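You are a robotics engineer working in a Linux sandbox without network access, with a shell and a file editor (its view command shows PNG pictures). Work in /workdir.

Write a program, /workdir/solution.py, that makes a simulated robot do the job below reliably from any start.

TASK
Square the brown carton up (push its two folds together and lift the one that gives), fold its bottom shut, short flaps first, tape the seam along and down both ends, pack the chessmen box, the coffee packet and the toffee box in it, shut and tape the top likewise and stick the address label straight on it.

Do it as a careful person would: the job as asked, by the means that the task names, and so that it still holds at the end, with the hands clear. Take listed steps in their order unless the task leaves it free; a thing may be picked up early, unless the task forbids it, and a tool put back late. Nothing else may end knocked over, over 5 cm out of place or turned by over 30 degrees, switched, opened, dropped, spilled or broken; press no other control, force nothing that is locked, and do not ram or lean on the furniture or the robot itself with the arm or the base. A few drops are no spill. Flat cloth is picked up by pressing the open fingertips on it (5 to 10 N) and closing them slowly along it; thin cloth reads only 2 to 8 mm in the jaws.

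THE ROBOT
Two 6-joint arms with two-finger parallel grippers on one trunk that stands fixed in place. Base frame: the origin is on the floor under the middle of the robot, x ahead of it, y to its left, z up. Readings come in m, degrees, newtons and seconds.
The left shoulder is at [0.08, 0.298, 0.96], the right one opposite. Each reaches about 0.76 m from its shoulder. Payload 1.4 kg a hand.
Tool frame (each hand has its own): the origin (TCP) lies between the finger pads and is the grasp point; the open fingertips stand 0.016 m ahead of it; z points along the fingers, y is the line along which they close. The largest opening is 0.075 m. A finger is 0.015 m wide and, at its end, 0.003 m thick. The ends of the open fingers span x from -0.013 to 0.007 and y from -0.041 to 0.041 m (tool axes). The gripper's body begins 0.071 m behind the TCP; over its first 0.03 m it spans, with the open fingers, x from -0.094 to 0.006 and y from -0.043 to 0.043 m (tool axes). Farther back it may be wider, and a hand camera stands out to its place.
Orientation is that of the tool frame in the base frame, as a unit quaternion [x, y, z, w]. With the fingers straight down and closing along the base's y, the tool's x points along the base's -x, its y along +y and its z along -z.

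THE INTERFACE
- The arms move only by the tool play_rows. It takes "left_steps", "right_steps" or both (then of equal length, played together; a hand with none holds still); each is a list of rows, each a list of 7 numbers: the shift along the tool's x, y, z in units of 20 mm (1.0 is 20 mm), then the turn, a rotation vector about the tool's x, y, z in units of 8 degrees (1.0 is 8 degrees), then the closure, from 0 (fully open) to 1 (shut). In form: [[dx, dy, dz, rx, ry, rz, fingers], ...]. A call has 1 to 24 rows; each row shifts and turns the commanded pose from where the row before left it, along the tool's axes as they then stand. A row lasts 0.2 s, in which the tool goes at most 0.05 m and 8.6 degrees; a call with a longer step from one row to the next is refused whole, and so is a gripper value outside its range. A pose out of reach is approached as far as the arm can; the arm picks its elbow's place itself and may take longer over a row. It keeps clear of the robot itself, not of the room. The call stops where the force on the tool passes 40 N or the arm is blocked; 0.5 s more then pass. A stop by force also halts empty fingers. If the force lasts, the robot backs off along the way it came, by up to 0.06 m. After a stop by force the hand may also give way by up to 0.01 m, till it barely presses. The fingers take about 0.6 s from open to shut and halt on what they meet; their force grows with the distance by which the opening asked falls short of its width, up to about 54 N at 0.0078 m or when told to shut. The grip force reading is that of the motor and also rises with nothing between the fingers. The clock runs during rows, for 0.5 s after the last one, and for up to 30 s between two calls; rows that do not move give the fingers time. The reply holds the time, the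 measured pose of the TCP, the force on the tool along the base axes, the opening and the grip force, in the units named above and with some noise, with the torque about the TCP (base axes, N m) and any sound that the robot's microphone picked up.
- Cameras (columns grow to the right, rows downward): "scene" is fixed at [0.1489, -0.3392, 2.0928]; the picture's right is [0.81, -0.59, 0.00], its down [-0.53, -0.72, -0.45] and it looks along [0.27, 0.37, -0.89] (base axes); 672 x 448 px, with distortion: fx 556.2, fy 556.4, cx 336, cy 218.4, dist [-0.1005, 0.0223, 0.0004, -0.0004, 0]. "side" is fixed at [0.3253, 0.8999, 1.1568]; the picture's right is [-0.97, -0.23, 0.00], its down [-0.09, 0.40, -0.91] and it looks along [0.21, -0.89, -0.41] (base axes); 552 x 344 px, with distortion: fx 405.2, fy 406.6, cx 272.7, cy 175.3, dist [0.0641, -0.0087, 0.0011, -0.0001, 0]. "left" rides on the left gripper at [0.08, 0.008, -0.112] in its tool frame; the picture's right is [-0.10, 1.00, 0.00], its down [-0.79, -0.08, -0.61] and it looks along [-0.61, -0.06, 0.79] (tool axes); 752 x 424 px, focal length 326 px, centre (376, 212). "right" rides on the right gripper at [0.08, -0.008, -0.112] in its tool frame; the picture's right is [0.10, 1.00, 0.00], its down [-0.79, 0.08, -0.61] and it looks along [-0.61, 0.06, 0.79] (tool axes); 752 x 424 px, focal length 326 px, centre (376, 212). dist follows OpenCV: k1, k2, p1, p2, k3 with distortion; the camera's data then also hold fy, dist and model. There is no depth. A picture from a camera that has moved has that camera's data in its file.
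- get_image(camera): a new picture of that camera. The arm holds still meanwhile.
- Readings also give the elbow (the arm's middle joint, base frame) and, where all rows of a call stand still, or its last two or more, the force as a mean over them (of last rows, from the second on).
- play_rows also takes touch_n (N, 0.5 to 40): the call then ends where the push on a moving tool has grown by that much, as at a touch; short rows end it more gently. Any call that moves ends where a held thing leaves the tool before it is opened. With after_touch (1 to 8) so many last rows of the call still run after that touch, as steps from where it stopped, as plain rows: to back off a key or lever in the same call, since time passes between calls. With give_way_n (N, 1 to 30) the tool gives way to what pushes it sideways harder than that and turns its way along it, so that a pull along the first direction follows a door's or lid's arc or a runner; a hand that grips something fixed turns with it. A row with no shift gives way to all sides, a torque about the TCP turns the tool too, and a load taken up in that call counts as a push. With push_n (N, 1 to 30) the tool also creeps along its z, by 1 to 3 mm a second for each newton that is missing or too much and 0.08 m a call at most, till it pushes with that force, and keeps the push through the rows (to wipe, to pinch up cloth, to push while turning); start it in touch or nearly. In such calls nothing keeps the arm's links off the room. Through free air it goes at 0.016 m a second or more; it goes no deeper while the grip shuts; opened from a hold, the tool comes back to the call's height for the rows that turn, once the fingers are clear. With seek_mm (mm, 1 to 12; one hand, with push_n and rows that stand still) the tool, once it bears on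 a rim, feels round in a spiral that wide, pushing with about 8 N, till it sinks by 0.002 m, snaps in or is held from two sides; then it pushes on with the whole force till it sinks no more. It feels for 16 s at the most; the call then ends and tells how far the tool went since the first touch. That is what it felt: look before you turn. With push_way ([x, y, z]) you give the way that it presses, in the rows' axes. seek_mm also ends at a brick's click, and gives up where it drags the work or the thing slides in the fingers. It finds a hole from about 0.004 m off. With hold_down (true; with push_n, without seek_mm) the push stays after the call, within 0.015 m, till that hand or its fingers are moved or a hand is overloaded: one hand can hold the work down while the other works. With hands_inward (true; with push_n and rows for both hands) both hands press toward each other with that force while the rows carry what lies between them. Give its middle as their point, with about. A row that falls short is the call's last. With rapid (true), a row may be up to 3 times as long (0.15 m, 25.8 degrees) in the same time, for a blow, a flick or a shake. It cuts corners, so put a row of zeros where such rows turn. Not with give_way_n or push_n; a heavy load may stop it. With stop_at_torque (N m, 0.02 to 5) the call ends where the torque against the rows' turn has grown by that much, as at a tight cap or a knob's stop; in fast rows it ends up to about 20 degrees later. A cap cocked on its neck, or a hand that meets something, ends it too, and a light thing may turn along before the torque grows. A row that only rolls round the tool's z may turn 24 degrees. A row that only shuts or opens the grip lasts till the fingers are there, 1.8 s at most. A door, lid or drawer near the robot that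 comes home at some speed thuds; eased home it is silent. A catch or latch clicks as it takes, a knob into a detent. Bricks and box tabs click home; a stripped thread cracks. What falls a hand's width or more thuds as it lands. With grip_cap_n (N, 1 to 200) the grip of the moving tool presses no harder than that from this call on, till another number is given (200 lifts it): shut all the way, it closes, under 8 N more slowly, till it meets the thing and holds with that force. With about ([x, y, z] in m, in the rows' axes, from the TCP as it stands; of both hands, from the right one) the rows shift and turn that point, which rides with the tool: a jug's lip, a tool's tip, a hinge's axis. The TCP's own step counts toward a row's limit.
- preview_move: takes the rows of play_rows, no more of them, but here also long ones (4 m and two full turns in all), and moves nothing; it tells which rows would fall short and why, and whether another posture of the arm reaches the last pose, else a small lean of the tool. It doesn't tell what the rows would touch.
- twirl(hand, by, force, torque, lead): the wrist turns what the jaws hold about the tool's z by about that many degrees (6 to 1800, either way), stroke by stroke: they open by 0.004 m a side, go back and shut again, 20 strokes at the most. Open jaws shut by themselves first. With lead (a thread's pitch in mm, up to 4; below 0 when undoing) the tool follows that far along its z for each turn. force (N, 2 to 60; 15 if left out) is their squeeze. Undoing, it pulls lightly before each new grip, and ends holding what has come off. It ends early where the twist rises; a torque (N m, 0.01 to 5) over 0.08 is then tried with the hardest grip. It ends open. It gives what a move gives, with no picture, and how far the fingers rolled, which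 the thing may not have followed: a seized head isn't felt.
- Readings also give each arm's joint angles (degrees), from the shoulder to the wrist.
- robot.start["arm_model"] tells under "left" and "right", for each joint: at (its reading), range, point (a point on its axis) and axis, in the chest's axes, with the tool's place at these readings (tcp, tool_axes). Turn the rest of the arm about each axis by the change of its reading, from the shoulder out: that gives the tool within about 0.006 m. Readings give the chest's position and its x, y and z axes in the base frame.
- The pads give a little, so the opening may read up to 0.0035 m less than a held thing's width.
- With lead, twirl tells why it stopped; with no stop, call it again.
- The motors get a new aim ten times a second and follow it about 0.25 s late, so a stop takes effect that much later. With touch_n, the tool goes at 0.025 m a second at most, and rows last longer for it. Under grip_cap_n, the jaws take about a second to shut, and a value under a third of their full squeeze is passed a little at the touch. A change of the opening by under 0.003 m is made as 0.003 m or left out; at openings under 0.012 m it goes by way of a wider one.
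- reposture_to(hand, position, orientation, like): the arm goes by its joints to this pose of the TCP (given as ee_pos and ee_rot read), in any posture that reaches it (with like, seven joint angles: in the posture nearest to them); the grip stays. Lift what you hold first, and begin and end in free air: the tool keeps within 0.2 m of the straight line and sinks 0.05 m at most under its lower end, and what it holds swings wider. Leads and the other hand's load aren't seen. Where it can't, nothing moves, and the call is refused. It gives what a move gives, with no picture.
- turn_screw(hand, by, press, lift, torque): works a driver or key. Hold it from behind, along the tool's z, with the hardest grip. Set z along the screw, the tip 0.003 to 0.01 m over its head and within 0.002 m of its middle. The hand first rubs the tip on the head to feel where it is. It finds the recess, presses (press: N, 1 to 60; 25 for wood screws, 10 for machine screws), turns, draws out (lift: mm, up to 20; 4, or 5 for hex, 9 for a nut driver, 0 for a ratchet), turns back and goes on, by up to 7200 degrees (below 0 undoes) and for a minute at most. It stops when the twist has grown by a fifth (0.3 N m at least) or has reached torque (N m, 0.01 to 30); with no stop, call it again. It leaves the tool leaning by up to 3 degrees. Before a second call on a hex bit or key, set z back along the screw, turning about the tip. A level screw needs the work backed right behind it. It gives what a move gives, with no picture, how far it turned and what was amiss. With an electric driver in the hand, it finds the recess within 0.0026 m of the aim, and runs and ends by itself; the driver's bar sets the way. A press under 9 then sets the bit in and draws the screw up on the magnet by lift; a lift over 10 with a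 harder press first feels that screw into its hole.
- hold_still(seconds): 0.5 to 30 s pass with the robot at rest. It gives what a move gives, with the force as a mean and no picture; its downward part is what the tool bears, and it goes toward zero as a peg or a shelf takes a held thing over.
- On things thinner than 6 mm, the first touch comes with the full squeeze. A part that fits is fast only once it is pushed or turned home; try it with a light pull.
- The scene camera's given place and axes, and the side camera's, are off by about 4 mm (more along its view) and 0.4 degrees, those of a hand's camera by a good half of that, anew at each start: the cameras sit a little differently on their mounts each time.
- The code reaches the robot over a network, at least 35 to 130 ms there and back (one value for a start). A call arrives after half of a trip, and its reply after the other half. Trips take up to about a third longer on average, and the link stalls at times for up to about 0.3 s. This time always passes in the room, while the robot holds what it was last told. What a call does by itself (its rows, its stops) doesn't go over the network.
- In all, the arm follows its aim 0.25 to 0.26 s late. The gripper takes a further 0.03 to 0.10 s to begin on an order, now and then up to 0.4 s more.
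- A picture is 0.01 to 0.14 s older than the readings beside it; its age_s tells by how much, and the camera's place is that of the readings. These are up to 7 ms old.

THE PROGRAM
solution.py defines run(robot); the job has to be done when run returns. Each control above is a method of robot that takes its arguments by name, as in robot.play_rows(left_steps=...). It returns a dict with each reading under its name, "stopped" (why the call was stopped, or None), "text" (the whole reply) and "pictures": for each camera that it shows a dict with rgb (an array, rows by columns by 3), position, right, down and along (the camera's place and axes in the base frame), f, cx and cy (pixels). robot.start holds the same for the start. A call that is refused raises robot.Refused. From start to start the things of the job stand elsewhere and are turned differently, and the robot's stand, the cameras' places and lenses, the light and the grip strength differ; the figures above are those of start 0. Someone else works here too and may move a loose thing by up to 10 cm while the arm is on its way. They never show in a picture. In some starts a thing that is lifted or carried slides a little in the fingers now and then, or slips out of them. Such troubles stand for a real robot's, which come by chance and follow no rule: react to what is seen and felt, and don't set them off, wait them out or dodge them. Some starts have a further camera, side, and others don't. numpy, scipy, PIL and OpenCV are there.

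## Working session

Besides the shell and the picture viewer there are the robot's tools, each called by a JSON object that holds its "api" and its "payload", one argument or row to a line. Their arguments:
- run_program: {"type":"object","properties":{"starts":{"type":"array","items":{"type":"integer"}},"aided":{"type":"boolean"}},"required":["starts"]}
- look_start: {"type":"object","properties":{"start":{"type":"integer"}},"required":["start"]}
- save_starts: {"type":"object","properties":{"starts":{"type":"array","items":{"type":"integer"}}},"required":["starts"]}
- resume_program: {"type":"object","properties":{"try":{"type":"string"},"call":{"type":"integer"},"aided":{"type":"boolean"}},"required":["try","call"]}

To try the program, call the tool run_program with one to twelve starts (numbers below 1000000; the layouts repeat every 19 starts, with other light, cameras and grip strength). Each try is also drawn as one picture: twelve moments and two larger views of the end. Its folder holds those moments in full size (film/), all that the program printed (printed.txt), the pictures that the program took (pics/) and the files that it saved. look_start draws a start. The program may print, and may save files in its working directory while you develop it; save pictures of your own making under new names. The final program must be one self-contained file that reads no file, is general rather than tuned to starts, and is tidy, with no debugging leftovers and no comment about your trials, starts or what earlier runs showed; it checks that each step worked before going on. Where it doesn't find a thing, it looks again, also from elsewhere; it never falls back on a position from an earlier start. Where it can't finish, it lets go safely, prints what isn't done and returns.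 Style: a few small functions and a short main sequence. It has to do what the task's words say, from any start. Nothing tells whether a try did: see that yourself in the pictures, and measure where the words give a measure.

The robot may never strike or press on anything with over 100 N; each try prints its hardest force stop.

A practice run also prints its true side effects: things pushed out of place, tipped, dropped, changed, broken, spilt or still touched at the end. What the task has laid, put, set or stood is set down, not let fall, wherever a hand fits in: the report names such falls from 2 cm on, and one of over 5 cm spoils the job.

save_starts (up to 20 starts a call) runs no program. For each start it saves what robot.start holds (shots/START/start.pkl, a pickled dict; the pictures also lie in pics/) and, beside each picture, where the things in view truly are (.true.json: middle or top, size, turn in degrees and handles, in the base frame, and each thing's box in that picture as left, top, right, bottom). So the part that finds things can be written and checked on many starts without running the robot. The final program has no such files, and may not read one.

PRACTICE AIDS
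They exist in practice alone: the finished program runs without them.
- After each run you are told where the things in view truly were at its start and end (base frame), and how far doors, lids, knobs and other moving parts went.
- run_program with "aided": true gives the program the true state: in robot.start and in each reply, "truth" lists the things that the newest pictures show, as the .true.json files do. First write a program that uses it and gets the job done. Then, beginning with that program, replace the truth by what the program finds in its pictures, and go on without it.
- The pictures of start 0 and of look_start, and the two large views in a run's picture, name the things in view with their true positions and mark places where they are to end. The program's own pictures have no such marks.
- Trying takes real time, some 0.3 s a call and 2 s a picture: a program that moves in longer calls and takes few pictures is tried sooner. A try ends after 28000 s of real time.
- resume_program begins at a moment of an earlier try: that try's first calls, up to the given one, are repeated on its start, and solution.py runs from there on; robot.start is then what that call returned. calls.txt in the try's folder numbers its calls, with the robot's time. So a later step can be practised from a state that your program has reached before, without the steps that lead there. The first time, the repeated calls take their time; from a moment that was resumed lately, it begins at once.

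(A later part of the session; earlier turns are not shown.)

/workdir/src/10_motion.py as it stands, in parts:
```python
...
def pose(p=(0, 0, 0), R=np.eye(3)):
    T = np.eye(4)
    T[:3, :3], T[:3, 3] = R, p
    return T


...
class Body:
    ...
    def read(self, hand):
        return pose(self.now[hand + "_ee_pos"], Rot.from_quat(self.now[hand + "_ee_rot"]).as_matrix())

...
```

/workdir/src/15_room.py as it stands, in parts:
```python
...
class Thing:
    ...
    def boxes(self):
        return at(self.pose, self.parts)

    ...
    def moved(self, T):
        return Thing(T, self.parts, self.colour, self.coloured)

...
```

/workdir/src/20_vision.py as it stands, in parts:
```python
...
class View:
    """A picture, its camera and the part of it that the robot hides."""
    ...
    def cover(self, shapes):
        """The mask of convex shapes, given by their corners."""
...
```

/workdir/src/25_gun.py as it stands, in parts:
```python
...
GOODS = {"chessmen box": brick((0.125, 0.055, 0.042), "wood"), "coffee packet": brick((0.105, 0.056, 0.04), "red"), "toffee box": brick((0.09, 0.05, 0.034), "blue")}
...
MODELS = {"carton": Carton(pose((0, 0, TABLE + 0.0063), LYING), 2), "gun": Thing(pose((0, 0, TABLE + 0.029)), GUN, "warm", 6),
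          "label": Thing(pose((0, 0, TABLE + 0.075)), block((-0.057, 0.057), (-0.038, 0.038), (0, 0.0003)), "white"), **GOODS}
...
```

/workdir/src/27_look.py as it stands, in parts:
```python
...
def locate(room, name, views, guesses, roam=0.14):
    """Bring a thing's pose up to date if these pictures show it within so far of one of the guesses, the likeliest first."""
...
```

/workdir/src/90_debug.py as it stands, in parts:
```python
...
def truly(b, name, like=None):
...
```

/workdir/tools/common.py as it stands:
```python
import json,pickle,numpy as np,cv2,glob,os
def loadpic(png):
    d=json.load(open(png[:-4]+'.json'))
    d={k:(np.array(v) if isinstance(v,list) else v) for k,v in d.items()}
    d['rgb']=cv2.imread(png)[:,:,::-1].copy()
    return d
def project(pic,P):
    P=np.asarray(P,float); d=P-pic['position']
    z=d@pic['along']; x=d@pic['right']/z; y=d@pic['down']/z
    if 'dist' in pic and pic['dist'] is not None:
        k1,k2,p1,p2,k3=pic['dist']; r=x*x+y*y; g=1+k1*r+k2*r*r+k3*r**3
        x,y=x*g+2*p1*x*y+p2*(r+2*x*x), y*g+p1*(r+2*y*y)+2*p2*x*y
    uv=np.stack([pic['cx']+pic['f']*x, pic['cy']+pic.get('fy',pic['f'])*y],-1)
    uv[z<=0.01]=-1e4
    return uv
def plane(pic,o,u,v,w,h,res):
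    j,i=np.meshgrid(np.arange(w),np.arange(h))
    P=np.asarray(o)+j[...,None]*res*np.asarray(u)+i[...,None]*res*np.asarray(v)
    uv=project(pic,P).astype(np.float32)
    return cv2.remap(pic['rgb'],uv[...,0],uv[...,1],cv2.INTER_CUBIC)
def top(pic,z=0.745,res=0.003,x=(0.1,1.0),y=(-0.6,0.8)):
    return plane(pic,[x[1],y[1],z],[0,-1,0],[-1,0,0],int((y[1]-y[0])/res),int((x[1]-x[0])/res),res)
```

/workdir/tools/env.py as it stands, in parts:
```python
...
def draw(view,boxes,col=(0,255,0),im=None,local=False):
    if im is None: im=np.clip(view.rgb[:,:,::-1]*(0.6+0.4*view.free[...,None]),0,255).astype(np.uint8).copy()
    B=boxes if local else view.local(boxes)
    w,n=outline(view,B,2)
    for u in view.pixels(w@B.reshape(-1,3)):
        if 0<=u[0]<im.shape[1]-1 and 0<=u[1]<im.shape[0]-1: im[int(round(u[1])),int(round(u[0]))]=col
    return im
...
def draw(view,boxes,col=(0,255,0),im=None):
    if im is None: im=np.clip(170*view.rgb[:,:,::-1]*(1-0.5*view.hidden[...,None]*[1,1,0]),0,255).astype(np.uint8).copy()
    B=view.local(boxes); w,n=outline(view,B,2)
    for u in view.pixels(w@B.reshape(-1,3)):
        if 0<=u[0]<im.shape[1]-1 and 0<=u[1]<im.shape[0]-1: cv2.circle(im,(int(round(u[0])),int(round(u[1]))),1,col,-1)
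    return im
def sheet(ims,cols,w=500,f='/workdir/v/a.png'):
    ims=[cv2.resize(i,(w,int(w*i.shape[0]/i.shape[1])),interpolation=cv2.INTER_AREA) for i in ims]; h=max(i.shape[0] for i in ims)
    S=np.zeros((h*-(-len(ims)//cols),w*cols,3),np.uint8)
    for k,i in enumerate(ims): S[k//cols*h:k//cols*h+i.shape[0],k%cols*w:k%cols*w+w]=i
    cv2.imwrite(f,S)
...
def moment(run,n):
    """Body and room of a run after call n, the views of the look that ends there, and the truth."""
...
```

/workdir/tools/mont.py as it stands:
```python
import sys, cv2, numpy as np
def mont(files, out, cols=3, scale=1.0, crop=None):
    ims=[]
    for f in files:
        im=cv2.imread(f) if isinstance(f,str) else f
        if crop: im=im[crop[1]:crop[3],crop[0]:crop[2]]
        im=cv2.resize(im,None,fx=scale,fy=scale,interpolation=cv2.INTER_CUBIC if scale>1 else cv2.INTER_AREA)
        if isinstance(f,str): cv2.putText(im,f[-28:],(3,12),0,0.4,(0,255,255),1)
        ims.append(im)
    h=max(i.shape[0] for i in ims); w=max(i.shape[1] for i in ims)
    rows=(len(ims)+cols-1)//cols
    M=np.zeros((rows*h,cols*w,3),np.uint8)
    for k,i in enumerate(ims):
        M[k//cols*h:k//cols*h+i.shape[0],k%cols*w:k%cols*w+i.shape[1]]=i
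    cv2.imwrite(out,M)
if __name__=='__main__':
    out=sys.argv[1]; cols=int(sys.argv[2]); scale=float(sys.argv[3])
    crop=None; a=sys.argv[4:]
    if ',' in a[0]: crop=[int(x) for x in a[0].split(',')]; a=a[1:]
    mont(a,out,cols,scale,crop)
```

```bash
cd /workdir; cat src/20_vision.py src/25_gun.py; cat tools/env.py tools/bench.py
```

```text
def ramp(value, low, high):
    return np.clip((value - low) / (high - low), 0, 1)


def sample(image, uv):
    flat = np.asarray(uv, np.float32).reshape(len(uv), -1, 2)
    return cv2.remap(image, flat[..., 0], flat[..., 1], cv2.INTER_LINEAR, borderValue=np.nan).reshape(np.shape(uv)[:-1])


class View:
    """A picture, its camera and the part of it that the robot hides."""

    def __init__(self, body, camera):
        picture = body.picture(camera)
        self.body, self.camera, self.given = body, camera, camera_pose(picture)
        self.focal = np.array([picture["f"], picture.get("fy", picture["f"])])
        self.centre = np.array([picture["cx"], picture["cy"]]) - 0.5
        self.dist = picture.get("dist", np.zeros(5))
        self.read = {h: self.given @ inv(body.lens[h]) if h == camera else body.read(h) for h in HANDS}
        self.gaps = {h: body.opening(h) for h in HANDS}
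        rgb = cv2.GaussianBlur(picture["rgb"].astype(np.float32), (0, 0), 0.7)
        self.size = rgb.shape[:2]
        self.place()
        table = self.cover([block((0.2, 0.8), (-0.5, 0.7), (TABLE, TABLE))]) & ~self.hidden
        grey = (np.ptp(rgb, axis=2) < 0.2 * rgb.max(2)) & (rgb.max(2) > 60)
        grey = rgb[grey & table if (grey & table).sum() > 2000 else grey]
        self.rgb = rgb / (np.median(grey / grey.mean(1, keepdims=True), axis=0) * np.median(grey) if len(grey) else np.float32(150))

    def eye(self):
        T = self.given
        if self.camera in HANDS:
            arm = self.body.arm[self.camera]
            T = arm.chain(arm.sense(self.read[self.camera]))[0] @ self.body.lens[self.camera]
        return T @ nudge(self.body.mount[self.camera])

    def place(self):
        self.pose = self.eye()
        self.hidden = self.cover([*TRUNK] + [s for h, arm in self.body.arm.items() for s in hulls(arm, arm.sense(self.read[h]), self.gaps[h])])

    def pixels(self, p):
        """Where points in the camera's own frame show."""
        k1, k2, p1, p2, k3 = self.dist
        x, y = np.moveaxis(p[..., :2] / np.maximum(p[..., 2:], 0.004), -1, 0)
        r = np.minimum(x * x + y * y, 1.5)
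        g = 1 + r * (k1 + r * (k2 + r * k3))
        return np.stack([x * g + 2 * p1 * x * y + p2 * (r + 2 * x * x), y * g + p1 * (r + 2 * y * y) + 2 * p2 * x * y], -1) * self.focal + self.centre

    def local(self, p):
        return at(inv(self.pose), p)

    def project(self, p):
        return self.pixels(self.local(p))

    def cover(self, shapes):
        """The mask of convex shapes, given by their corners."""
        mask = np.zeros(self.size, np.uint8)
        for p in map(self.local, shapes):
            front, behind = p[p[:, 2] > 0.03], p[p[:, 2] <= 0.03, None]
            if len(front):
                cuts = front + (behind - front) * (front[:, 2:] - 0.03) / (front - behind)[..., 2:]
                cv2.fillConvexPoly(mask, cv2.convexHull(self.pixels(np.vstack([front, *cuts])).round().astype(np.int32)), 1)
        return mask > 0

    def score(self, colour, cover=()):
        """How much each pixel has of a colour; NaN where it is hidden."""
        r, g, b = np.moveaxis(self.rgb, -1, 0)
        warmth, hue = (r - b) / (np.maximum(r, b) + 0.08), (g - b) / np.maximum(r - b, 0.01)
        ramps = {"brown": [(warmth, 0.1, 0.45), (hue, 0.36, 0.5)], "wood": [(warmth, 0.08, 0.32), (hue, 0.15, 0.3)],
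                 "red": [(warmth, 0.08, 0.35), (hue, 0.35, 0.2)], "warm": [(warmth, 0.1, 0.5)], "blue": [(warmth, -0.04, -0.22)],
                 "tape": [(warmth, 0, 1)], "grey": [(abs(warmth), 0.35, 0.1), (g, 0.35, 0.55)], "white": [(b, 0.45, 1.1)]}[colour]
        return np.where(self.hidden | self.cover(cover), np.nan, np.prod([ramp(*args) for args in ramps], axis=0)).astype(np.float32)


def outline(view, boxes, spacing=4):
    """Points on the silhouette of boxes, as weights on their corners, with their outward normals."""
    corners = boxes.reshape(-1, 3)
    pairs = (EDGES + 8 * np.arange(len(boxes))[:, None, None]).reshape(-1, 2)
    along = np.diff(view.pixels(corners)[pairs], axis=1)[:, 0]
    length = np.linalg.norm(along, axis=1)
    counts = np.minimum(length / spacing, 24).astype(int) * (length > 2 * spacing) * (corners[pairs, 2] > 0.02).all(1)
    edge = np.repeat(np.arange(len(pairs)), counts)
    s = np.concatenate([(np.arange(n) + 0.5) / max(n, 1) for n in counts])
    weights = np.zeros((len(edge), len(corners)))
    weights[np.arange(len(edge))[:, None], pairs[edge]] = np.column_stack([1 - s, s])
    uv = view.pixels(weights @ corners)
    normal = along[edge][:, ::-1] * [1, -1] / length[edge, None]
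    covered = np.zeros((2, len(uv)), bool)
    for box in boxes:
        hull = cv2.convexHull(view.pixels(box).astype(np.float32))[:, 0]
        side = np.roll(hull, -1, 0) - hull
        for gap in (0.05, 3, -0.05, -3):
            d = (uv + gap * normal)[:, None] - hull
            covered[int(gap < 0)] |= (side[:, 0] * d[..., 1] - side[:, 1] * d[..., 0] >= 0).all(1)
    normal[covered[0]] *= -1
    keep = covered[0] != covered[1]
    return weights[keep], normal[keep]


def match(view, score, boxes, reach):
    """Pairs outline points with the nearest clear fall of the score; also tells how many of them are in view."""
    weights, normal = outline(view, boxes)
    p = weights @ boxes.reshape(-1, 3)
    scale = view.focal[0] / p[:, 2]
    reach = np.clip(reach * scale, 2.5, 60)
    steps = np.arange(-4.5 - int(reach.max(initial=3)), 5 + int(reach.max(initial=3)), 0.5)
    line = view.pixels(p)[:, None] + steps[:, None] * normal[:, None]
    values = sample(score, line) if len(p) else line[..., 0]
    near = values[:, 5:-11] + values[:, 7:-9] - values[:, 9:-7] - values[:, 11:-5]
    wide = values[:, 2:-14] - values[:, 14:-2]
    merit = np.nan_to_num((near + wide) * (wide > 0.25))
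    far = np.abs(steps[8:-8]) / reach[:, None]
    merit *= (merit >= maximum_filter1d(merit, 7)) * (far < 1) * (1 - 0.6 * far)
    found = merit.max(1) > 0
    target = line[np.arange(len(p)), merit.argmax(1) + 8]
    return [a[found] for a in (weights, normal, target, reach)], np.isfinite(wide[:, wide.shape[1] // 2]).sum()


def fit(views, scores, model, spread, reaches):
    """Adjust x from zero until model(x), boxes in each camera's frame, lies on the pictured outlines.

    Returns x and the share of the outline that is met."""
    x = np.zeros(len(spread))
    for reach in reaches:
        seen, shown = zip(*(match(view, score, boxes, reach) for view, score, boxes in zip(views, scores, model(x))))

        def misses(x):
            return np.concatenate([((v.pixels(w @ b.reshape(-1, 3)) - t) * n).sum(1) / r for v, b, (w, n, t, r) in zip(views, model(x), seen)])

        r, step = misses(x), 0 * x
        J = np.column_stack([(misses(x + 0.01 * d) - r) / 0.01 for d in np.diag(spread)])
        for scale in (1, 0.5, 0.3, 0.2, 0.2, 0.2):
            w = 3 / (1 + ((r + J @ step) / scale) ** 2) ** 1.5
            H = J.T * w @ J + np.eye(len(x))
            step = -np.linalg.solve(H, J.T @ (w * r) + x / spread)
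        x += step * spread
    return x, (np.abs(misses(x)) < 0.5).sum() / max(sum(shown), 15)


CELL = 0.005


def cells(x, y, z):
    return np.stack(np.broadcast_arrays(*np.mgrid[x[0]:x[1] + CELL / 2:CELL, y[0]:y[1] + CELL / 2:CELL], z), -1)


def fuse(views, scores, points):
    """The mean score of points over the views that show them, the steeper the weightier; NaN where none does."""
    layers = np.array([sample(score, view.project(points)) for view, score in zip(views, scores)])
    rays = np.array([view.pose[:3, 3] - points for view in views]) ** 2
    weights = np.isfinite(layers) * (rays[..., 2] / rays.sum(-1)) ** 2
    return np.nansum(layers * weights, 0) / np.where(weights.any(0), weights.sum(0), np.nan)


def search(views, scores, thing, area, yaws, taken=TRUNK):
    """The thing, shifted within an area and turned so that its colour fills it and doesn't surround it."""
    solid, middle = thing.solid(), thing.pose[:3, 3] * (1, 1, 0)
    low, high = solid[..., 2].min(), solid[..., 2].max()
    n = 5 + int(np.linalg.norm((solid - middle)[..., :2], axis=-1).max() / CELL)
    rim, places = np.array([-n, n]) * CELL, cells(*area, low + 0.004)
    merit = np.tile(-1.0 * (distances(places.reshape(-1, 3), taken).min(1) < 0.012).reshape(places.shape[:2]), (len(yaws), 1, 1))
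    for z in low + (high - low) * np.linspace(0.8, 0.1, 1 + int((high - low) / 0.07)):
        layer, local = np.nan_to_num(fuse(views, scores, cells(*(area + rim), z)), nan=0.4), cells(rim, rim, z)
        for sums, yaw in zip(merit, yaws):
            d = distances(middle + local.reshape(-1, 3) @ turn(Z, yaw), solid).min(1).reshape(local.shape[:2])
            inside, ring = d < 0.001, (d > 0.004) & (d < 0.018)
            sums += cv2.filter2D(layer, -1, inside / inside.sum() - ring / ring.sum())[n:, n:][:len(sums), :sums.shape[1]]
    k, i, j = np.unravel_index(merit.argmax(), merit.shape)
    return thing.moved(pose(places[i, j] * (1, 1, 0), turn(Z, yaws[k])) @ pose(-middle) @ thing.pose)


def disc(radius, z, n):
    """So many boxes, laid across each other, that together are nearly round."""
    half = radius * np.tan(np.pi / 2 / n)
    return np.array([block((-radius, radius), (-half, half), z) @ turn(Z, 180 * k / n) for k in range(n)])


ROLLER, ROLL, RADIUS = np.array([0.231, -0.033, 0]), np.array([0.128, 0.027, 0]), 0.012
GUN = [block((-0.06, 0.064), (-0.0105, 0.0105), (-0.014, 0.014)), *(ROLL + disc(0.0515, (-0.026, 0.027), 5)), ROLLER + block((-0.06, 0.012), (-0.012, 0.026), (-0.029, 0.026))]


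def gun_at(roller, way, slope):
    """The gun's pose with its roller here, drawn along this way with its handle raised by so many degrees."""
    nose = -turn(np.cross(way, Z), slope) @ way
    return tip(roller, aim(np.cross(Z, way), nose), ROLLER)


def gun_grip(lean, facing=1):
    """The tool's pose in the gun's frame, with its camera toward the nose or (facing -1) away from it."""
    return tip((0.055 if facing > 0 else 0.005 + 0.001 * lean, 0, -0.019), turn(Y, -lean) @ aim(-Z, facing * X))


def brick(size, colour):
    return Thing(pose((0, 0, TABLE + size[2] / 2)), (CUBE - 0.5) * size, colour)


GOODS = {"chessmen box": brick((0.125, 0.055, 0.042), "wood"), "coffee packet": brick((0.105, 0.056, 0.04), "red"), "toffee box": brick((0.09, 0.05, 0.034), "blue")}
LYING = aim(-X, -Y)
MODELS = {"carton": Carton(pose((0, 0, TABLE + 0.0063), LYING), 2), "gun": Thing(pose((0, 0, TABLE + 0.029)), GUN, "warm", 6),
          "label": Thing(pose((0, 0, TABLE + 0.075)), block((-0.057, 0.057), (-0.038, 0.038), (0, 0.0003)), "white"), **GOODS}
FEEDER = block((-0.033, 0.085), (-0.06, 0.06), (-0.075, -0.001))
import sys,glob; sys.path.insert(0,'/workdir/tools')
from common import *
from mont import mont
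for f in sorted(glob.glob('/workdir/src/*.py')): exec(compile(open(f).read(),f,'exec'))
class Fake:
    Refused=ValueError
    def __init__(s,n): s.start=pickle.load(open(f'/workdir/shots/{n}/start.pkl','rb'))
def truth0(s):
    T={}
    for c in ['scene','left','right','side']:
        for t in json.load(open(f'/workdir/shots/{s}/pics/000_{c}.true.json'))['things']: T[t['name']]=t
    return T
def line(im,pic,P,col=(0,255,0),closed=True,s=1):
    P=np.array(P); 
    if closed: P=np.vstack([P,P[:1]])
    for a,c in zip(P,P[1:]):
        uv=project(pic,np.linspace(a,c,12))
        for u,v in zip(uv,uv[1:]):
            if abs(u).max()<3000 and abs(v).max()<3000: cv2.line(im,tuple((((u+.5)*s-.5)*16).astype(int)),tuple((((v+.5)*s-.5)*16).astype(int)),col,1,cv2.LINE_AA,4)
def rect(t,z=None):
    T=pose(t['centre'],turn(Z,t['yaw'])); a,c,h=np.array(t['size'])/2
    return at(T,[[a,c,h],[-a,c,h],[-a,-c,h],[a,-c,h]])
def draw(view,boxes,col=(0,255,0),im=None,local=False):
    if im is None: im=np.clip(view.rgb[:,:,::-1]*(0.6+0.4*view.free[...,None]),0,255).astype(np.uint8).copy()
    B=boxes if local else view.local(boxes)
    w,n=outline(view,B,2)
    for u in view.pixels(w@B.reshape(-1,3)):
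        if 0<=u[0]<im.shape[1]-1 and 0<=u[1]<im.shape[0]-1: im[int(round(u[1])),int(round(u[0]))]=col
    return im
def rd(r,h): return pose(r[h+'_ee_pos'],Rot.from_quat(r[h+'_ee_rot']).as_matrix())
def jq(r,h): return np.array(r[h+'_joint angles'])[[0,1,3,4,5,6]]
def vec(T): return np.r_[T[:3,3]*1000,np.degrees(Rot.from_matrix(T[:3,:3]).as_rotvec())]
def flat0(s):
    T=truth0(s)
    return true_carton(T)[0]
def runpics(run,cam=None):
    """Views of a run's own pictures, hand cameras corrected by begin()'s offsets."""
    d=sorted(glob.glob(f'/workdir/runs/{run}*'))[0]; b=begin(Fake(16)); out=[]
    files=[f for f in sorted(glob.glob(d+'/pics/*.png'),key=lambda f:int(os.path.basename(f).split('_')[0])) if '/000_' not in f]
    L=pickle.load(open(d+'/log.pkl','rb')); files=files[-sum(r['name']=='get_image' for r in L):]
    for r in L:
        if 'left_ee_pos' in r: b.now=r
        if r['name']=='get_image':
            f=files.pop(0); p=loadpic(f); c=r['args']['camera']
            if c in HANDS:
                T=b.tool(c)@inv(b.read(c))@View(p).given; p.update(position=T[:3,3],right=T[:3,0],down=T[:3,1],along=T[:3,2])
            p.update(file=f,cam=c,now=b.now,truth={t['name']:t for t in r.get('truth') or []})
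            if cam in(None,c): out.append(p)
    return out
def startviews(s):
    b=Body(Fake(s)); b.picture=lambda c:b.now['pictures'][c]
    return b,[View(b,c) for c in b.mount]
def draw(view,boxes,col=(0,255,0),im=None):
    if im is None: im=np.clip(170*view.rgb[:,:,::-1]*(1-0.5*view.hidden[...,None]*[1,1,0]),0,255).astype(np.uint8).copy()
    B=view.local(boxes); w,n=outline(view,B,2)
    for u in view.pixels(w@B.reshape(-1,3)):
        if 0<=u[0]<im.shape[1]-1 and 0<=u[1]<im.shape[0]-1: cv2.circle(im,(int(round(u[0])),int(round(u[1]))),1,col,-1)
    return im
def sheet(ims,cols,w=500,f='/workdir/v/a.png'):
    ims=[cv2.resize(i,(w,int(w*i.shape[0]/i.shape[1])),interpolation=cv2.INTER_AREA) for i in ims]; h=max(i.shape[0] for i in ims)
    S=np.zeros((h*-(-len(ims)//cols),w*cols,3),np.uint8)
    for k,i in enumerate(ims): S[k//cols*h:k//cols*h+i.shape[0],k%cols*w:k%cols*w+w]=i
    cv2.imwrite(f,S)
def true_things(T):
    out={}
    for n,m in MODELS.items():
        t=T.get(dict(gun='red tape gun',label='address label').get(n,n))
        if n=='carton': P,a,f=true_carton(T); out[n]=Carton(P,a,*f)
        elif t: out[n]=m.moved(pose(t['centre'],turn(Z,t['yaw']+90*(n=='label')))@pose((-0.093,-0.017,0) if n=='gun' else (0,0,0)))
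    return out
def err(a,t):
    D=a.pose[:3,:3]@t.pose[:3,:3].T; return np.r_[(a.pose-t.pose)[:3,3]*1000,(np.degrees(np.arctan2(D[1,0],D[0,0]))+90)%180-90]
def runviews(d,b=None):
    """Views of a whole run's pictures."""
    d='/workdir/runs/'+d; s=int(d.split('start')[1]); b=b or Body(Fake(s%19)); out=[]; T=truth0(s%19)
    files=sorted(glob.glob(d+'/pics/*.png'),key=lambda f:int(os.path.basename(f).split('_')[0]))
    L=pickle.load(open(d+'/log.pkl','rb')); files=files[-sum(r['name']=='get_image' for r in L):]
    for r in L:
        if 'left_ee_pos' in r: b.now=r
        if r['name']=='get_image':
            f=files.pop(0); b.picture=lambda c:loadpic(f); out.append(View(b,r['args']['camera'])); out[-1].file=f
            T.update({t['name']:t for t in r.get('truth') or []})
    return b,out,T
def survey68(s):
    C=pickle.load(open('/workdir/v/cal68.pkl','rb'))[s]; b=Body(Fake(s))
    for h in HANDS: b.arm[h].offset,b.arm[h].shift=C[0][h]
    b.mount=C[1]; b,V,T=runviews(f'068_start{s}',b); return b,V,T,Carton(C[2],2)
def world(s):
    b=Body(Fake(s)); C=pickle.load(open('/workdir/v/cal68.pkl','rb'))[s]; room=Room(b)
    for h in HANDS: b.arm[h].adjust(C[0][h][0],np.r_[C[0][h][1],0,0,0])
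    W=pickle.load(open('/workdir/v/worlds.pkl','rb'))[s]
    room.things={n:Carton(P,2) if n=='carton' else MODELS[n].moved(P) if n in MODELS else Thing(P,p) for n,(P,p) in W.items()}
    room.things['chessmen box']=true_things(truth0(s))['chessmen box']
    room.things['feeder']=Thing(room.things['label'].pose,FEEDER)
    return b,room
def why(room,ways,skip=('carton','gun',*GOODS),gap=0.075):
    out=[]
    for h,P in ways.items():
        g=room.gauge(h,(*skip,*HANDS),gap); out.append(h[0]+': '+' '.join(f"{min(m,80-abs(q[4]-90)):.0f}/{min(99,g(q)*1000):.0f}" for q,m in map(room.body.arm[h].solve,P)))
    return ' | '.join(out)
def moment(run,n):
    """Body and room of a run after call n, the views of the look that ends there, and the truth."""
    d=sorted(glob.glob(f'/workdir/runs/{run}*'))[0]; st=revive(pickle.loads(pickle.load(open(d+'/states.pkl','rb'))[n]))
    [a.adjust(a.offset,np.r_[a.shift,0,0,0]) for a in st["body"]["arm"].values() if hasattr(a,"shift")]
    b=object.__new__(Body); vars(b).update(st['body']); room=Room(b); vars(room).update(st['room'])
    L=pickle.load(open(d+'/log.pkl','rb')); I=[r for r in L if r['name']=='get_image']
    files=sorted(glob.glob(d+'/pics/*.png'),key=lambda f:int(os.path.basename(f).split('_')[0]))[-len(I):]; V=[]; T={}
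    for r in L:
        if r['n']>n: break
        if 'left_ee_pos' in r: b.now=r
        T.update({t['name']:t for t in r.get('truth') or []})
        V=V+[(r['args']['camera'],files[[i['n'] for i in I].index(r['n'])])] if r['name']=='get_image' else []
    views=[]
    for c,f in V: b.picture=lambda c:loadpic(f); views.append(View(b,c)); views[-1].file=f
    b.robot=type('R',(),dict(truth=list(T.values()),n=n)); return b,room,views,T
def crop(view,p,r=0.2,w=330,im=None):
    """A square cut-out around a point."""
    im=cv2.imread(view.file) if im is None else im; u=view.project(np.array(p,float)); s=view.focal[0]*r/view.local(p)[2]
    return cv2.warpAffine(im,np.array([[2*s/w,0,u[0]-s],[0,2*s/w,u[1]-s]]),(w,w),flags=cv2.WARP_INVERSE_MAP|cv2.INTER_CUBIC)
def crops(moments,r=0.2,w=330,name='carton',cols=None):
    ims=[]
    for run,n in moments:
        b,room,V,T=moment(run,n); t=truly(b,name) or room.things[name]
        ims+=[cv2.putText(crop(v,t.pose[:3,3],r,w),f'{run[-2:]} #{n} {v.camera}',(3,12),0,0.45,(0,255,255),1) for v in V]
    sheet(ims,cols or len(V),w)
def calls(run,a,z):
    d=sorted(glob.glob(f'/workdir/runs/{run}*'))[0]
    return [r for r in pickle.load(open(d+'/log.pkl','rb')) if a<=r['n']<=z]
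_world=world
def world(s):
    if s<19: return _world(s)
    st=revive(pickle.load(open(f'/workdir/v/states/{s}.pkl','rb'))); b=Body(Fake(s%19)); vars(b).update(st['body']); room=Room(b); vars(room).update(st['room'])
    room.things={n:MODELS[n].moved(t.pose) if n in MODELS else t for n,t in room.things.items()}
    return b,room
def plan(room,extra=(),s=600):
    """Top view."""
    im=np.full((int(0.9*s),int(1.4*s),3),255,np.uint8); px=lambda p:np.int32(np.c_[(0.85-p[:,1])*s,(1-p[:,0])*s])
    for x in np.arange(0.2,1,0.1): cv2.putText(im,f'{x:.1f}',(0,int((1-x)*s)+4),0,0.35,(0,0,0))
    for y in np.arange(-0.5,0.85,0.1): cv2.putText(im,f'{y:.1f}',(int((0.85-y)*s)-8,10),0,0.35,(0,0,0))
    for col,D in (((0,160,0),room.places),((0,0,0),room.things),((0,0,255),dict(enumerate(extra)))):
        for n,t in D.items():
            for B in t.solid(): cv2.polylines(im,[cv2.convexHull(px(B))],True,col,1)
            cv2.putText(im,str(n)[:4],tuple(px(t.solid()[0]).mean(0).astype(int)-[12,0]),0,0.35,col)
    return im
"""Vision benchmark on recorded looks: bench.py RUNS NAMES [stride] [far]"""
exec(open('/workdir/tools/env.py').read())
import time
def looks(run):
    L=calls(run,0,9999); out=[]; k=0
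    first=min(pickle.load(open(f,'rb'))['n'] for f in glob.glob(sorted(glob.glob(f'/workdir/runs/{run}*'))[0]+'/state[1-9]*.pkl'))
    for r,nx in zip(L,L[1:]+[{'name':''}]):
        k=k+1 if r['name']=='get_image' else 0
        if k>=3 and nx['name']!='get_image' and r['n']>first: out.append(r['n'])
    return out
if __name__=='__main__':
  stride=int(sys.argv[3]) if len(sys.argv)>3 else 1; far=len(sys.argv)>4
  R={}; rng=np.random.default_rng(0)
  def report(room,name,thing,met,tries): global last; last=thing,met,tries
  for run in sys.argv[1].split(','):
    run='075_start'+run if len(run)<4 else run; shift=None
    for n in looks(run)[::stride]:
        b,room,V,T=moment(run,n)
        if shift is None: shift=pose((room.things['carton'].pose-truly(b,'carton',room.things['carton']).pose)[:3,3]*(1,1,0))
        for name in list(room.things):
            t=name in MODELS and truly(b,name,room.things[name])
            if t and name!='carton': room.things[name]=t.moved(shift@t.pose)
        for name in list(room.things):
            if name not in MODELS or not any(name.startswith(a) for a in sys.argv[2].split(',')) or name in [h[0] for h in room.held.values()]: continue
            t=truly(b,name,room.things[name])
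            if not t: continue
            t=t.moved(shift@t.pose); keep=room.things[name]
            if abs(set_on(t,t.pose).pose[2,3]-t.pose[2,3])>0.005 or 0.02<abs(t.pose[2,2])<0.98 or abs(t.pose[2,0])>0.03: continue
            g=keep.moved(pose(t.pose[:3,3]*(1,1,0)+keep.pose[2,3]*Z+turn(Z,rng.uniform(0,360))@X*(0.08 if far else 0.006),turn(Z,rng.normal()*(15 if far else 2))@t.pose[:3,:3]))
            t0=time.time(); ok=locate(room,name,V,[g]); room.things[name]=keep
            e=err(last[0],t); R.setdefault(name,[]).append((np.hypot(*e[:2]),abs(e[3]),last[1],ok,time.time()-t0,f'{run[-2:]}#{n}'))
  for name,r in R.items():
    A=np.array([x[:5] for x in r],float); ok=A[:,3]>0
    print(name,len(A),'missed',(~ok).sum(),'mm',np.percentile(A[ok,0],(50,90,100)).round(1),'deg',np.percentile(A[ok,1],(50,90,100)).round(1),'met',np.percentile(A[ok,2],(10,50)).round(2),'t',A[:,4].mean().round(2))
    print('   ',*[f'{x[5]}:{x[0]:.0f}mm/{x[1]:.0f}d/{x[2]:.2f}' for x in r if not x[3] or x[0]>8 or x[1]>4][:12])
```

```bash
cd /workdir; for r in 38 40 42 43 44 46 49 50 56 39 47 55; do echo "# $r"; grep " gun " runs/078_start$r/printed.txt | head -4; done
```

```text
# 38
  see #47 gun met=0.30/3 [0.418 0.619 0.769] yaw=-38 err=[  7 103   0] -47.5
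  see #51 gun met=0.00/3 [0.485 0.215 0.769] yaw=-3 err=[  74 -301    0] -13.3
  see #51 gun met=0.56/2 [0.589 0.683 0.769] yaw=-126 err=[178 166   0] 43.8
  see #75 gun met=0.61/1 [0.593 0.681 0.769] yaw=-129 err=[182 165   0] 41.1
# 40
  see #49 gun met=0.34/3 [0.421 0.526 0.769] yaw=-55 err=[ 33 113   0] -52.3
  see #73 gun met=0.48/3 [0.42  0.526 0.769] yaw=-55 err=[ 32 113   0] -52.2
  see #78 gun met=0.58/1 [0.427 0.533 0.769] yaw=-60 err=[ 39 121   0] -56.8
  see #87 gun met=0.43/3 [0.426 0.532 0.769] yaw=-59 err=[ 38 119   0] -56.2
# 42
  see #47 gun met=0.27/3 [0.306 0.5   0.769] yaw=-11 err=[-10  44   0] -20.8
  see #51 gun met=0.00/3 [0.314 0.173 0.769] yaw=2 err=[  -2 -284    0] -7.6
  see #51 gun met=0.45/3 [0.322 0.569 0.769] yaw=-42 err=[  7 113   0] -51.9
  see #97 gun met=0.51/3 [0.321 0.567 0.769] yaw=-41 err=[  6 111   0] -51.1
# 43
  see #46 gun met=0.32/3 [0.309 0.626 0.769] yaw=-55 err=[ 34 132   0] -60.3
  see #50 gun met=0.00/3 [0.302 0.21  0.769] yaw=-3 err=[  28 -284    0] -7.7
  see #50 gun met=0.38/3 [0.535 0.544 0.769] yaw=172 err=[260  50   0] -12.8
  see #78 gun met=0.55/3 [0.533 0.562 0.769] yaw=180 err=[258  68   0] -5.4
# 44
  see #46 gun met=0.30/3 [0.433 0.639 0.769] yaw=-50 err=[ 17 133   0] -60.0
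  see #50 gun met=0.00/3 [0.427 0.213 0.769] yaw=-1 err=[  12 -293    0] -11.2
  see #50 gun met=0.31/3 [0.667 0.58  0.769] yaw=178 err=[252  74   0] -12.3
  see #66 gun met=0.34/3 [0.651 0.621 0.769] yaw=-163 err=[236 115   0] 7.2
# 46
  see #45 gun met=0.32/3 [0.396 0.552 0.769] yaw=-37 err=[  3 101   0] -44.7
  see #49 gun met=0.00/3 [0.518 0.168 0.769] yaw=-1 err=[ 125 -283    0] -8.9
  see #49 gun met=0.53/3 [0.529 0.627 0.769] yaw=-109 err=[136 176   0] 63.5
  see #73 gun met=0.62/1 [0.529 0.627 0.769] yaw=-109 err=[136 176   0] 63.4
# 49
  see #43 gun met=0.26/3 [0.516 0.592 0.769] yaw=-28 
  see #47 gun met=0.00/3 [0.527 0.21  0.769] yaw=-1 
  see #47 gun met=0.33/3 [0.543 0.642 0.769] yaw=-53 
  see #72 gun met=0.39/3 [0.543 0.642 0.769] yaw=-52 
# 50
  see #45 gun met=0.36/3 [0.457 0.544 0.769] yaw=-8 err=[-9 38  0] -18.1
  see #76 gun met=0.49/3 [0.456 0.554 0.769] yaw=-11 err=[-9 48  0] -20.7
  see #85 gun met=0.40/3 [0.555 0.658 0.769] yaw=-65 
Trouble: the tape gun can't be moved
# 56
  see #45 gun met=0.21/3 [0.503 0.591 0.769] yaw=-40 
  see #49 gun met=0.05/3 [0.544 0.074 0.769] yaw=23 
  see #49 gun met=0.43/3 [0.615 0.66  0.769] yaw=-101 
Trouble: the tape gun can't be moved
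# 39
  see #47 gun met=0.32/3 [0.31  0.566 0.769] yaw=-44 err=[ 13 121   0] -54.3
  see #51 gun met=0.00/3 [0.386 0.116 0.769] yaw=-0 err=[  89 -329    0] -10.4
  see #51 gun met=0.37/3 [0.539 0.439 0.769] yaw=143 err=[242  -6   0] -47.2
  see #77 gun met=0.46/3 [0.537 0.439 0.769] yaw=142 err=[240  -6   0] -47.7
# 47
   gun in hand [ 0.6  0.1  1.   0.2 -1.3  0.2] 0.84
Not done: stand it on its bottom; pack the chessmen box; pack the coffee packet; pack the toffee box; shut and tape the top; stick the label on; put the tape gun back
# 55
Not done: shut and tape the bottom; lay the carton on its side; stand it on its bottom; pack the chessmen box; pack the coffee packet; pack the toffee box; shut and tape the top; stick the label on; put the tape gun back
```

```bash
cd /workdir; cat > tools/sv.py <<'E'
exec(open('/workdir/tools/env.py').read())
def survey_views(run):
    """Body (calibrated), room and all the views of the survey, with the truth."""
    d=sorted(glob.glob(f'/workdir/runs/{run}*'))[0]; n=pickle.load(open(d+'/state1.pkl','rb'))['n']
    b,room,_,T=moment(run,n)
    L=pickle.load(open(d+'/log.pkl','rb')); I=[r for r in L if r['name']=='get_image']
    files=sorted(glob.glob(d+'/pics/*.png'),key=lambda f:int(os.path.basename(f).split('_')[0]))[-len(I):]; V=[]
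    for r in L:
        if r['n']>n: break
        if 'left_ee_pos' in r: b.now=r
        if r['name']=='get_image':
            f=files.pop(0); b.picture=lambda c:loadpic(f); V.append(View(b,r['args']['camera'])); V[-1].file=f; V[-1].n=r['n']
    return b,room,V,T
E
cat > /tmp/a.py <<'E'
exec(open('/workdir/tools/sv.py').read())
b,room,V,T=survey_views('078_start38')
g=truly(b,'gun',room.things['gun']); ims=[]
print([(v.camera,v.n) for v in V])
for v in V:
    m=v.cover(g.boxes())
    if (m&~v.hidden).sum()>200:
        ims.append(cv2.putText(draw(v,g.boxes()[:6]),f'{v.camera} {v.n}',(5,25),0,0.9,(0,255,255),2))
print(len(ims)); sheet(ims,3,560)
E
python3 /tmp/a.py
```

```text
[('scene', 3), ('right', 4), ('left', 5), ('side', 6), ('left', 8), ('left', 11), ('left', 13), ('left', 16), ('left', 18), ('left', 20), ('left', 23), ('scene', 24), ('right', 27), ('right', 30), ('right', 33), ('right', 36), ('right', 39), ('right', 42), ('right', 45), ('scene', 46), ('scene', 48), ('right', 49), ('left', 50), ('side', 51), ('left', 53), ('left', 56), ('left', 58), ('right', 61), ('right', 64), ('right', 67)]
19
```

View /workdir/v/a.png

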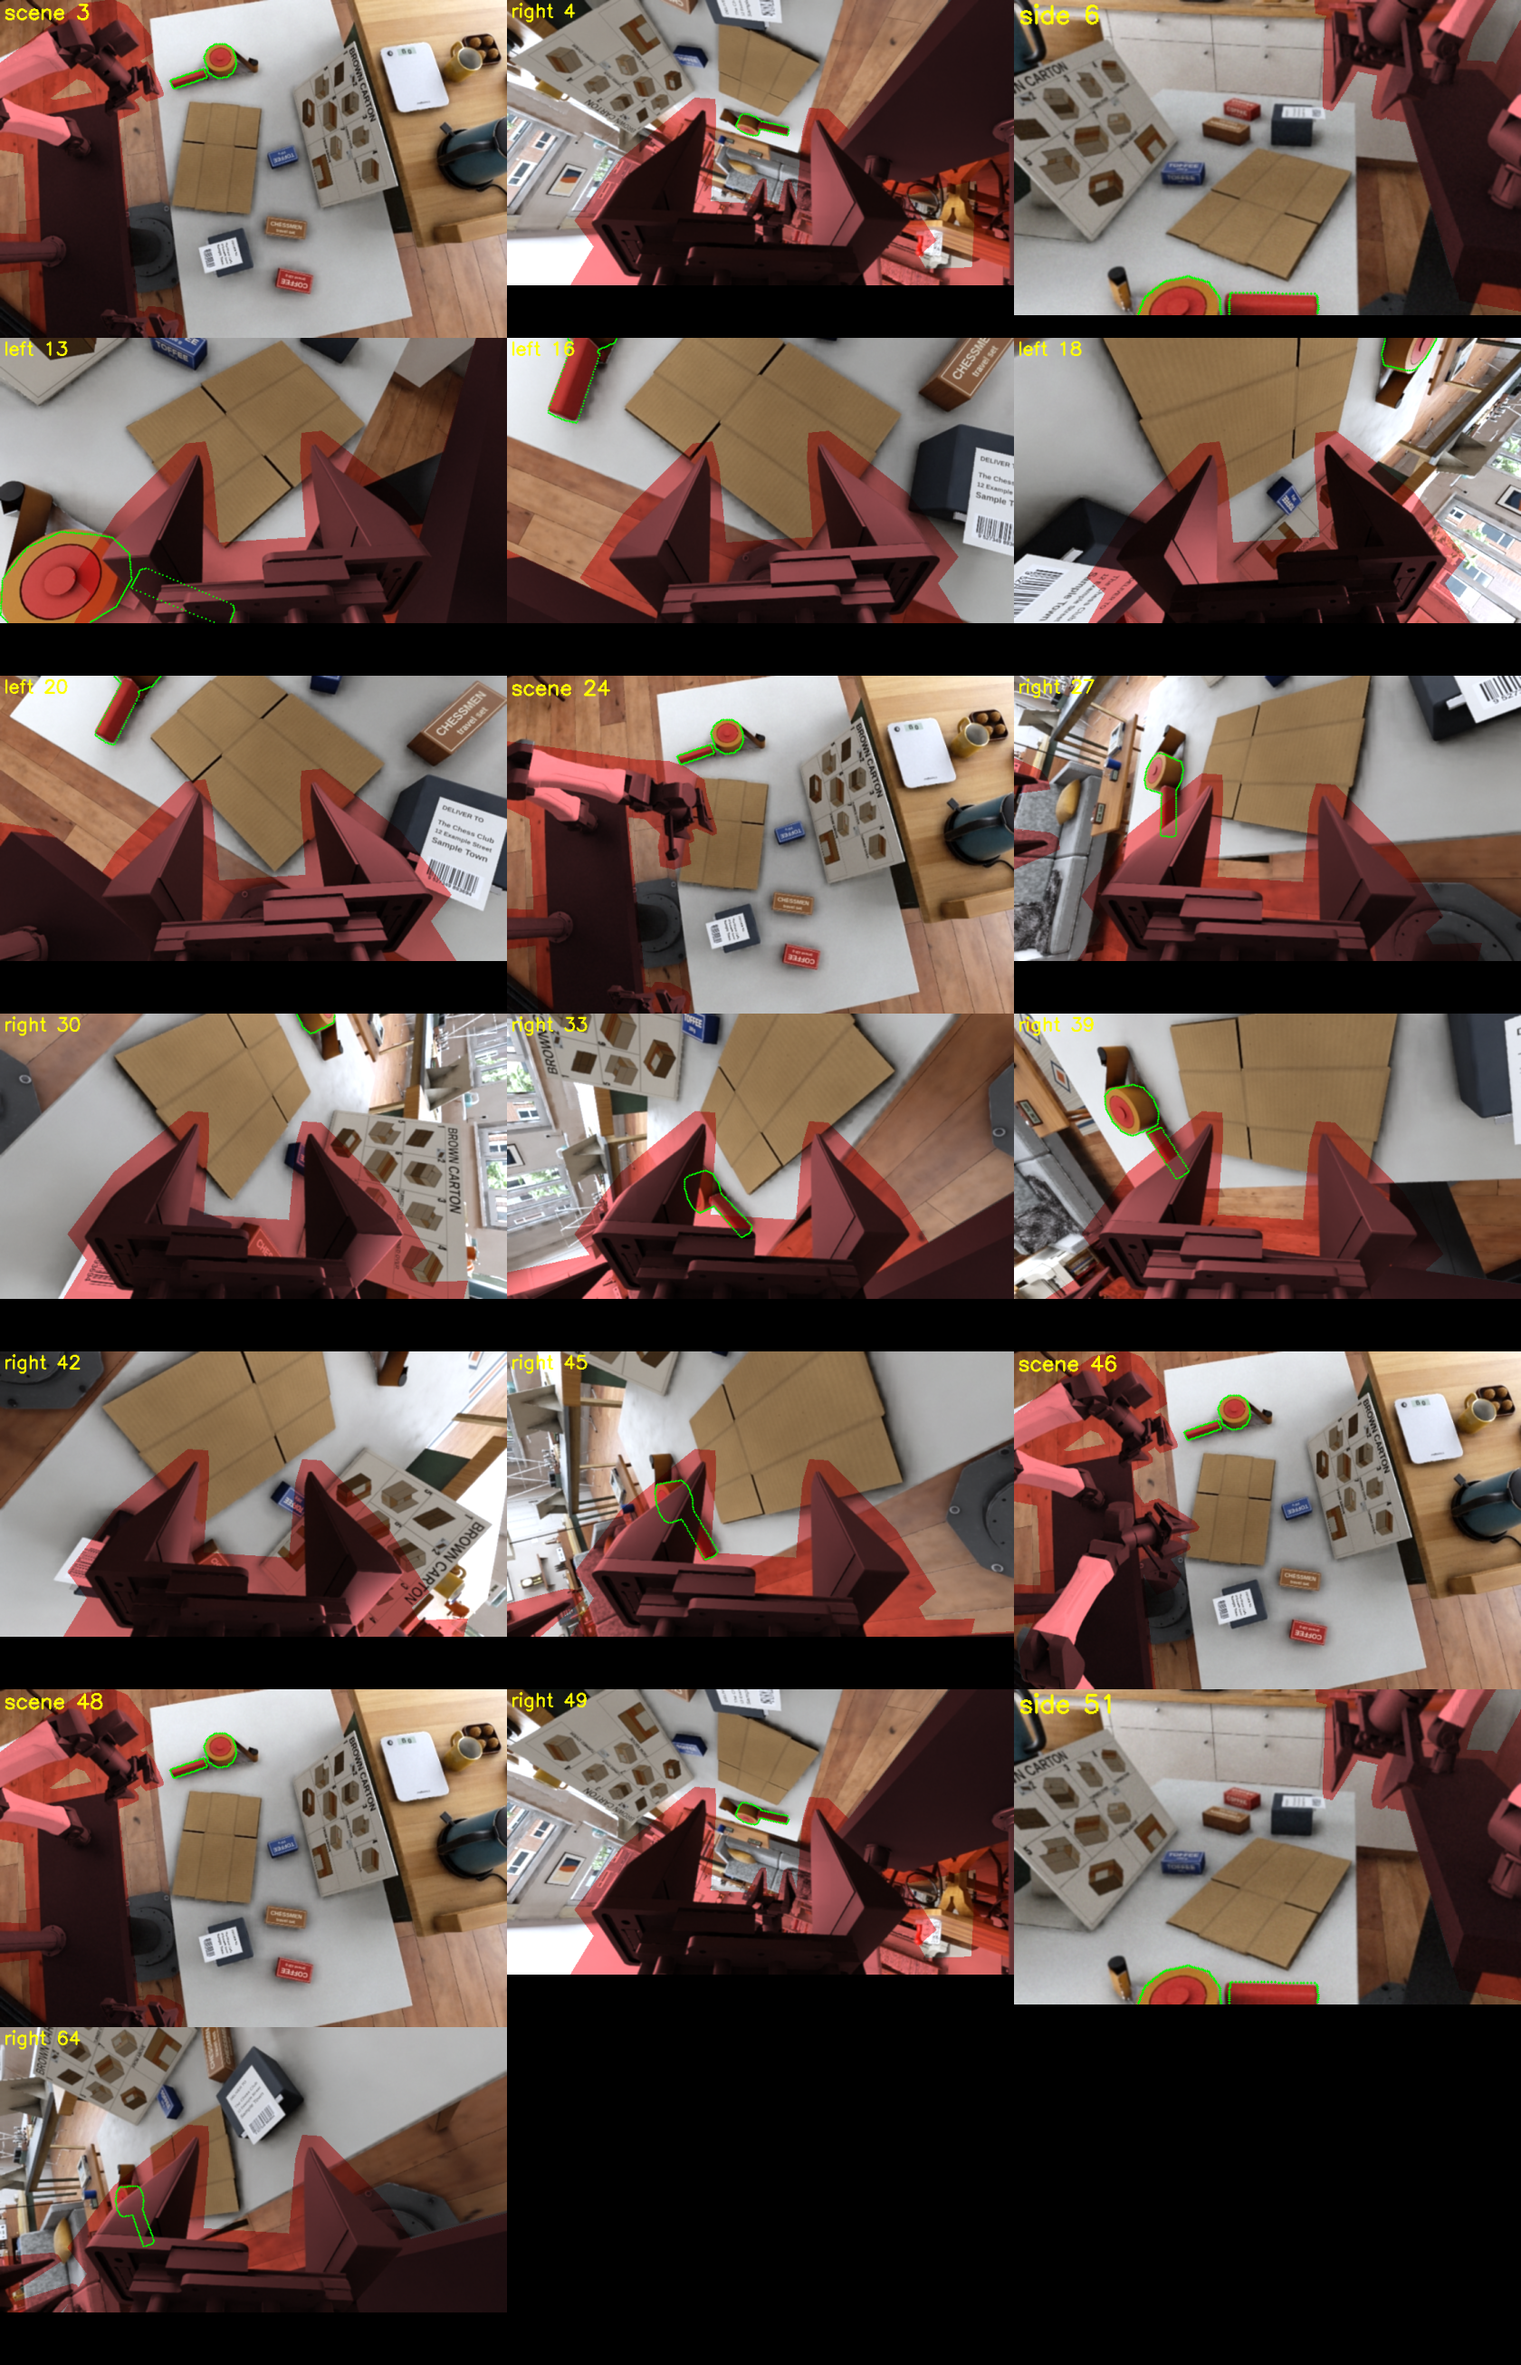

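```bash
cd /workdir; sed -i 's/np.linspace(0.8, 0.1, 1 + int((high - low) \/ 0.07))/np.linspace(0.72, 0.1, 1 + int((high - low) \/ 0.07))/' src/20_vision.py
cat > tools/svbench.py <<'E'
exec(open('/workdir/tools/sv.py').read())
import time
def report(room,name,thing,met,tries): global last; last=thing,met,tries
for run in sys.argv[1].split(','):
    b,room,V,T=survey_views(run); k=[i for i,v in enumerate(V) if v.camera=='scene'][2]; V=V[:k+1]
    c=room.things['carton']; room.things={n:room.things[n] for n in ('carton','table','leaflet')}; room.lost=set(); out=[]
    for name in ('gun','label',*GOODS):
        guess=MODELS[name].moved(pose(c.pose[:3,3]*(1,1,0))@MODELS[name].pose)
        t0=time.time(); ok=locate(room,name,V,[guess],roam=1); t=truly(b,name,last[0])
        e=err(last[0],t) if t else [0]*4
        out.append(f"{name[:4]} {last[1]:.2f}/{last[2]} {np.hypot(*e[:2]):.0f}mm {e[3]:.0f}d {time.time()-t0:.0f}s")
    print(run,' | '.join(out),flush=True)
E
(python3 tools/svbench.py 078_start38,078_start39,078_start40,078_start42,078_start43,078_start44 & python3 tools/svbench.py 078_start46,078_start47,078_start49,078_start50,078_start55,078_start56; wait)
```

```text
078_start46 gun 0.60/2 4mm -1d 1s | labe 0.79/2 4mm -0d 0s | ches 0.66/2 7mm -0d 0s | coff 0.64/2 6mm 0d 0s | toff 0.62/2 6mm 0d 0s
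078_start38 gun 0.64/2 2mm -1d 1s | labe 0.80/2 2mm -0d 0s | ches 0.72/2 2mm -0d 0s | coff 0.74/2 3mm 1d 0s | toff 0.67/2 1mm 0d 0s
078_start47 gun 0.57/2 6mm -0d 1s | labe 0.75/2 5mm -0d 0s | ches 0.66/2 7mm 1d 0s | coff 0.60/2 7mm -1d 1s | toff 0.58/2 7mm 0d 0s
078_start39 gun 0.48/3 2mm -0d 2s | labe 0.72/2 3mm -0d 0s | ches 0.60/2 3mm 1d 0s | coff 0.58/2 5mm 1d 0s | toff 0.43/3 3mm 0d 1s
078_start49 gun 0.61/2 6mm -0d 1s | labe 0.74/2 2mm -0d 0s | ches 0.60/2 1mm -1d 0s | coff 0.67/2 2mm -1d 0s | toff 0.72/2 4mm -1d 1s
078_start40 gun 0.56/2 5mm 1d 1s | labe 0.82/2 4mm 1d 0s | ches 0.61/2 5mm 0d 0s | coff 0.74/2 6mm -1d 0s | toff 0.73/2 6mm 0d 0s
078_start50 gun 0.54/3 2mm -0d 2s | labe 0.75/2 2mm 0d 0s | ches 0.72/2 3mm -0d 0s | coff 0.55/2 5mm -0d 0s | toff 0.68/2 4mm -0d 0s
078_start42 gun 0.58/3 1mm -0d 2s | labe 0.13/3 984mm 0d 1s | ches 0.54/3 4mm -3d 1s | coff 0.52/3 3mm 1d 1s | toff 0.82/2 4mm -0d 0s
078_start55 gun 0.60/2 4mm -1d 1s | labe 0.83/2 4mm -0d 0s | ches 0.63/2 5mm 1d 0s | coff 0.50/3 5mm 0d 1s | toff 0.74/2 4mm 0d 0s
078_start56 gun 0.61/2 9mm -1d 1s | labe 0.76/2 7mm 0d 0s | ches 0.67/2 9mm -0d 0s | coff 0.57/2 10mm 0d 0s | toff 0.58/2 8mm -0d 0s
078_start43 gun 0.52/3 6mm 0d 2s | labe 0.84/2 6mm 1d 0s | ches 0.70/2 8mm 0d 0s | coff 0.53/3 7mm -0d 1s | toff 0.70/2 6mm -1d 0s
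078_start44 gun 0.53/3 4mm 0d 2s | labe 0.82/2 5mm -0d 0s | ches 0.58/2 5mm -0d 0s | coff 0.68/2 6mm -1d 0s | toff 0.74/2 6mm -1d 0s
```

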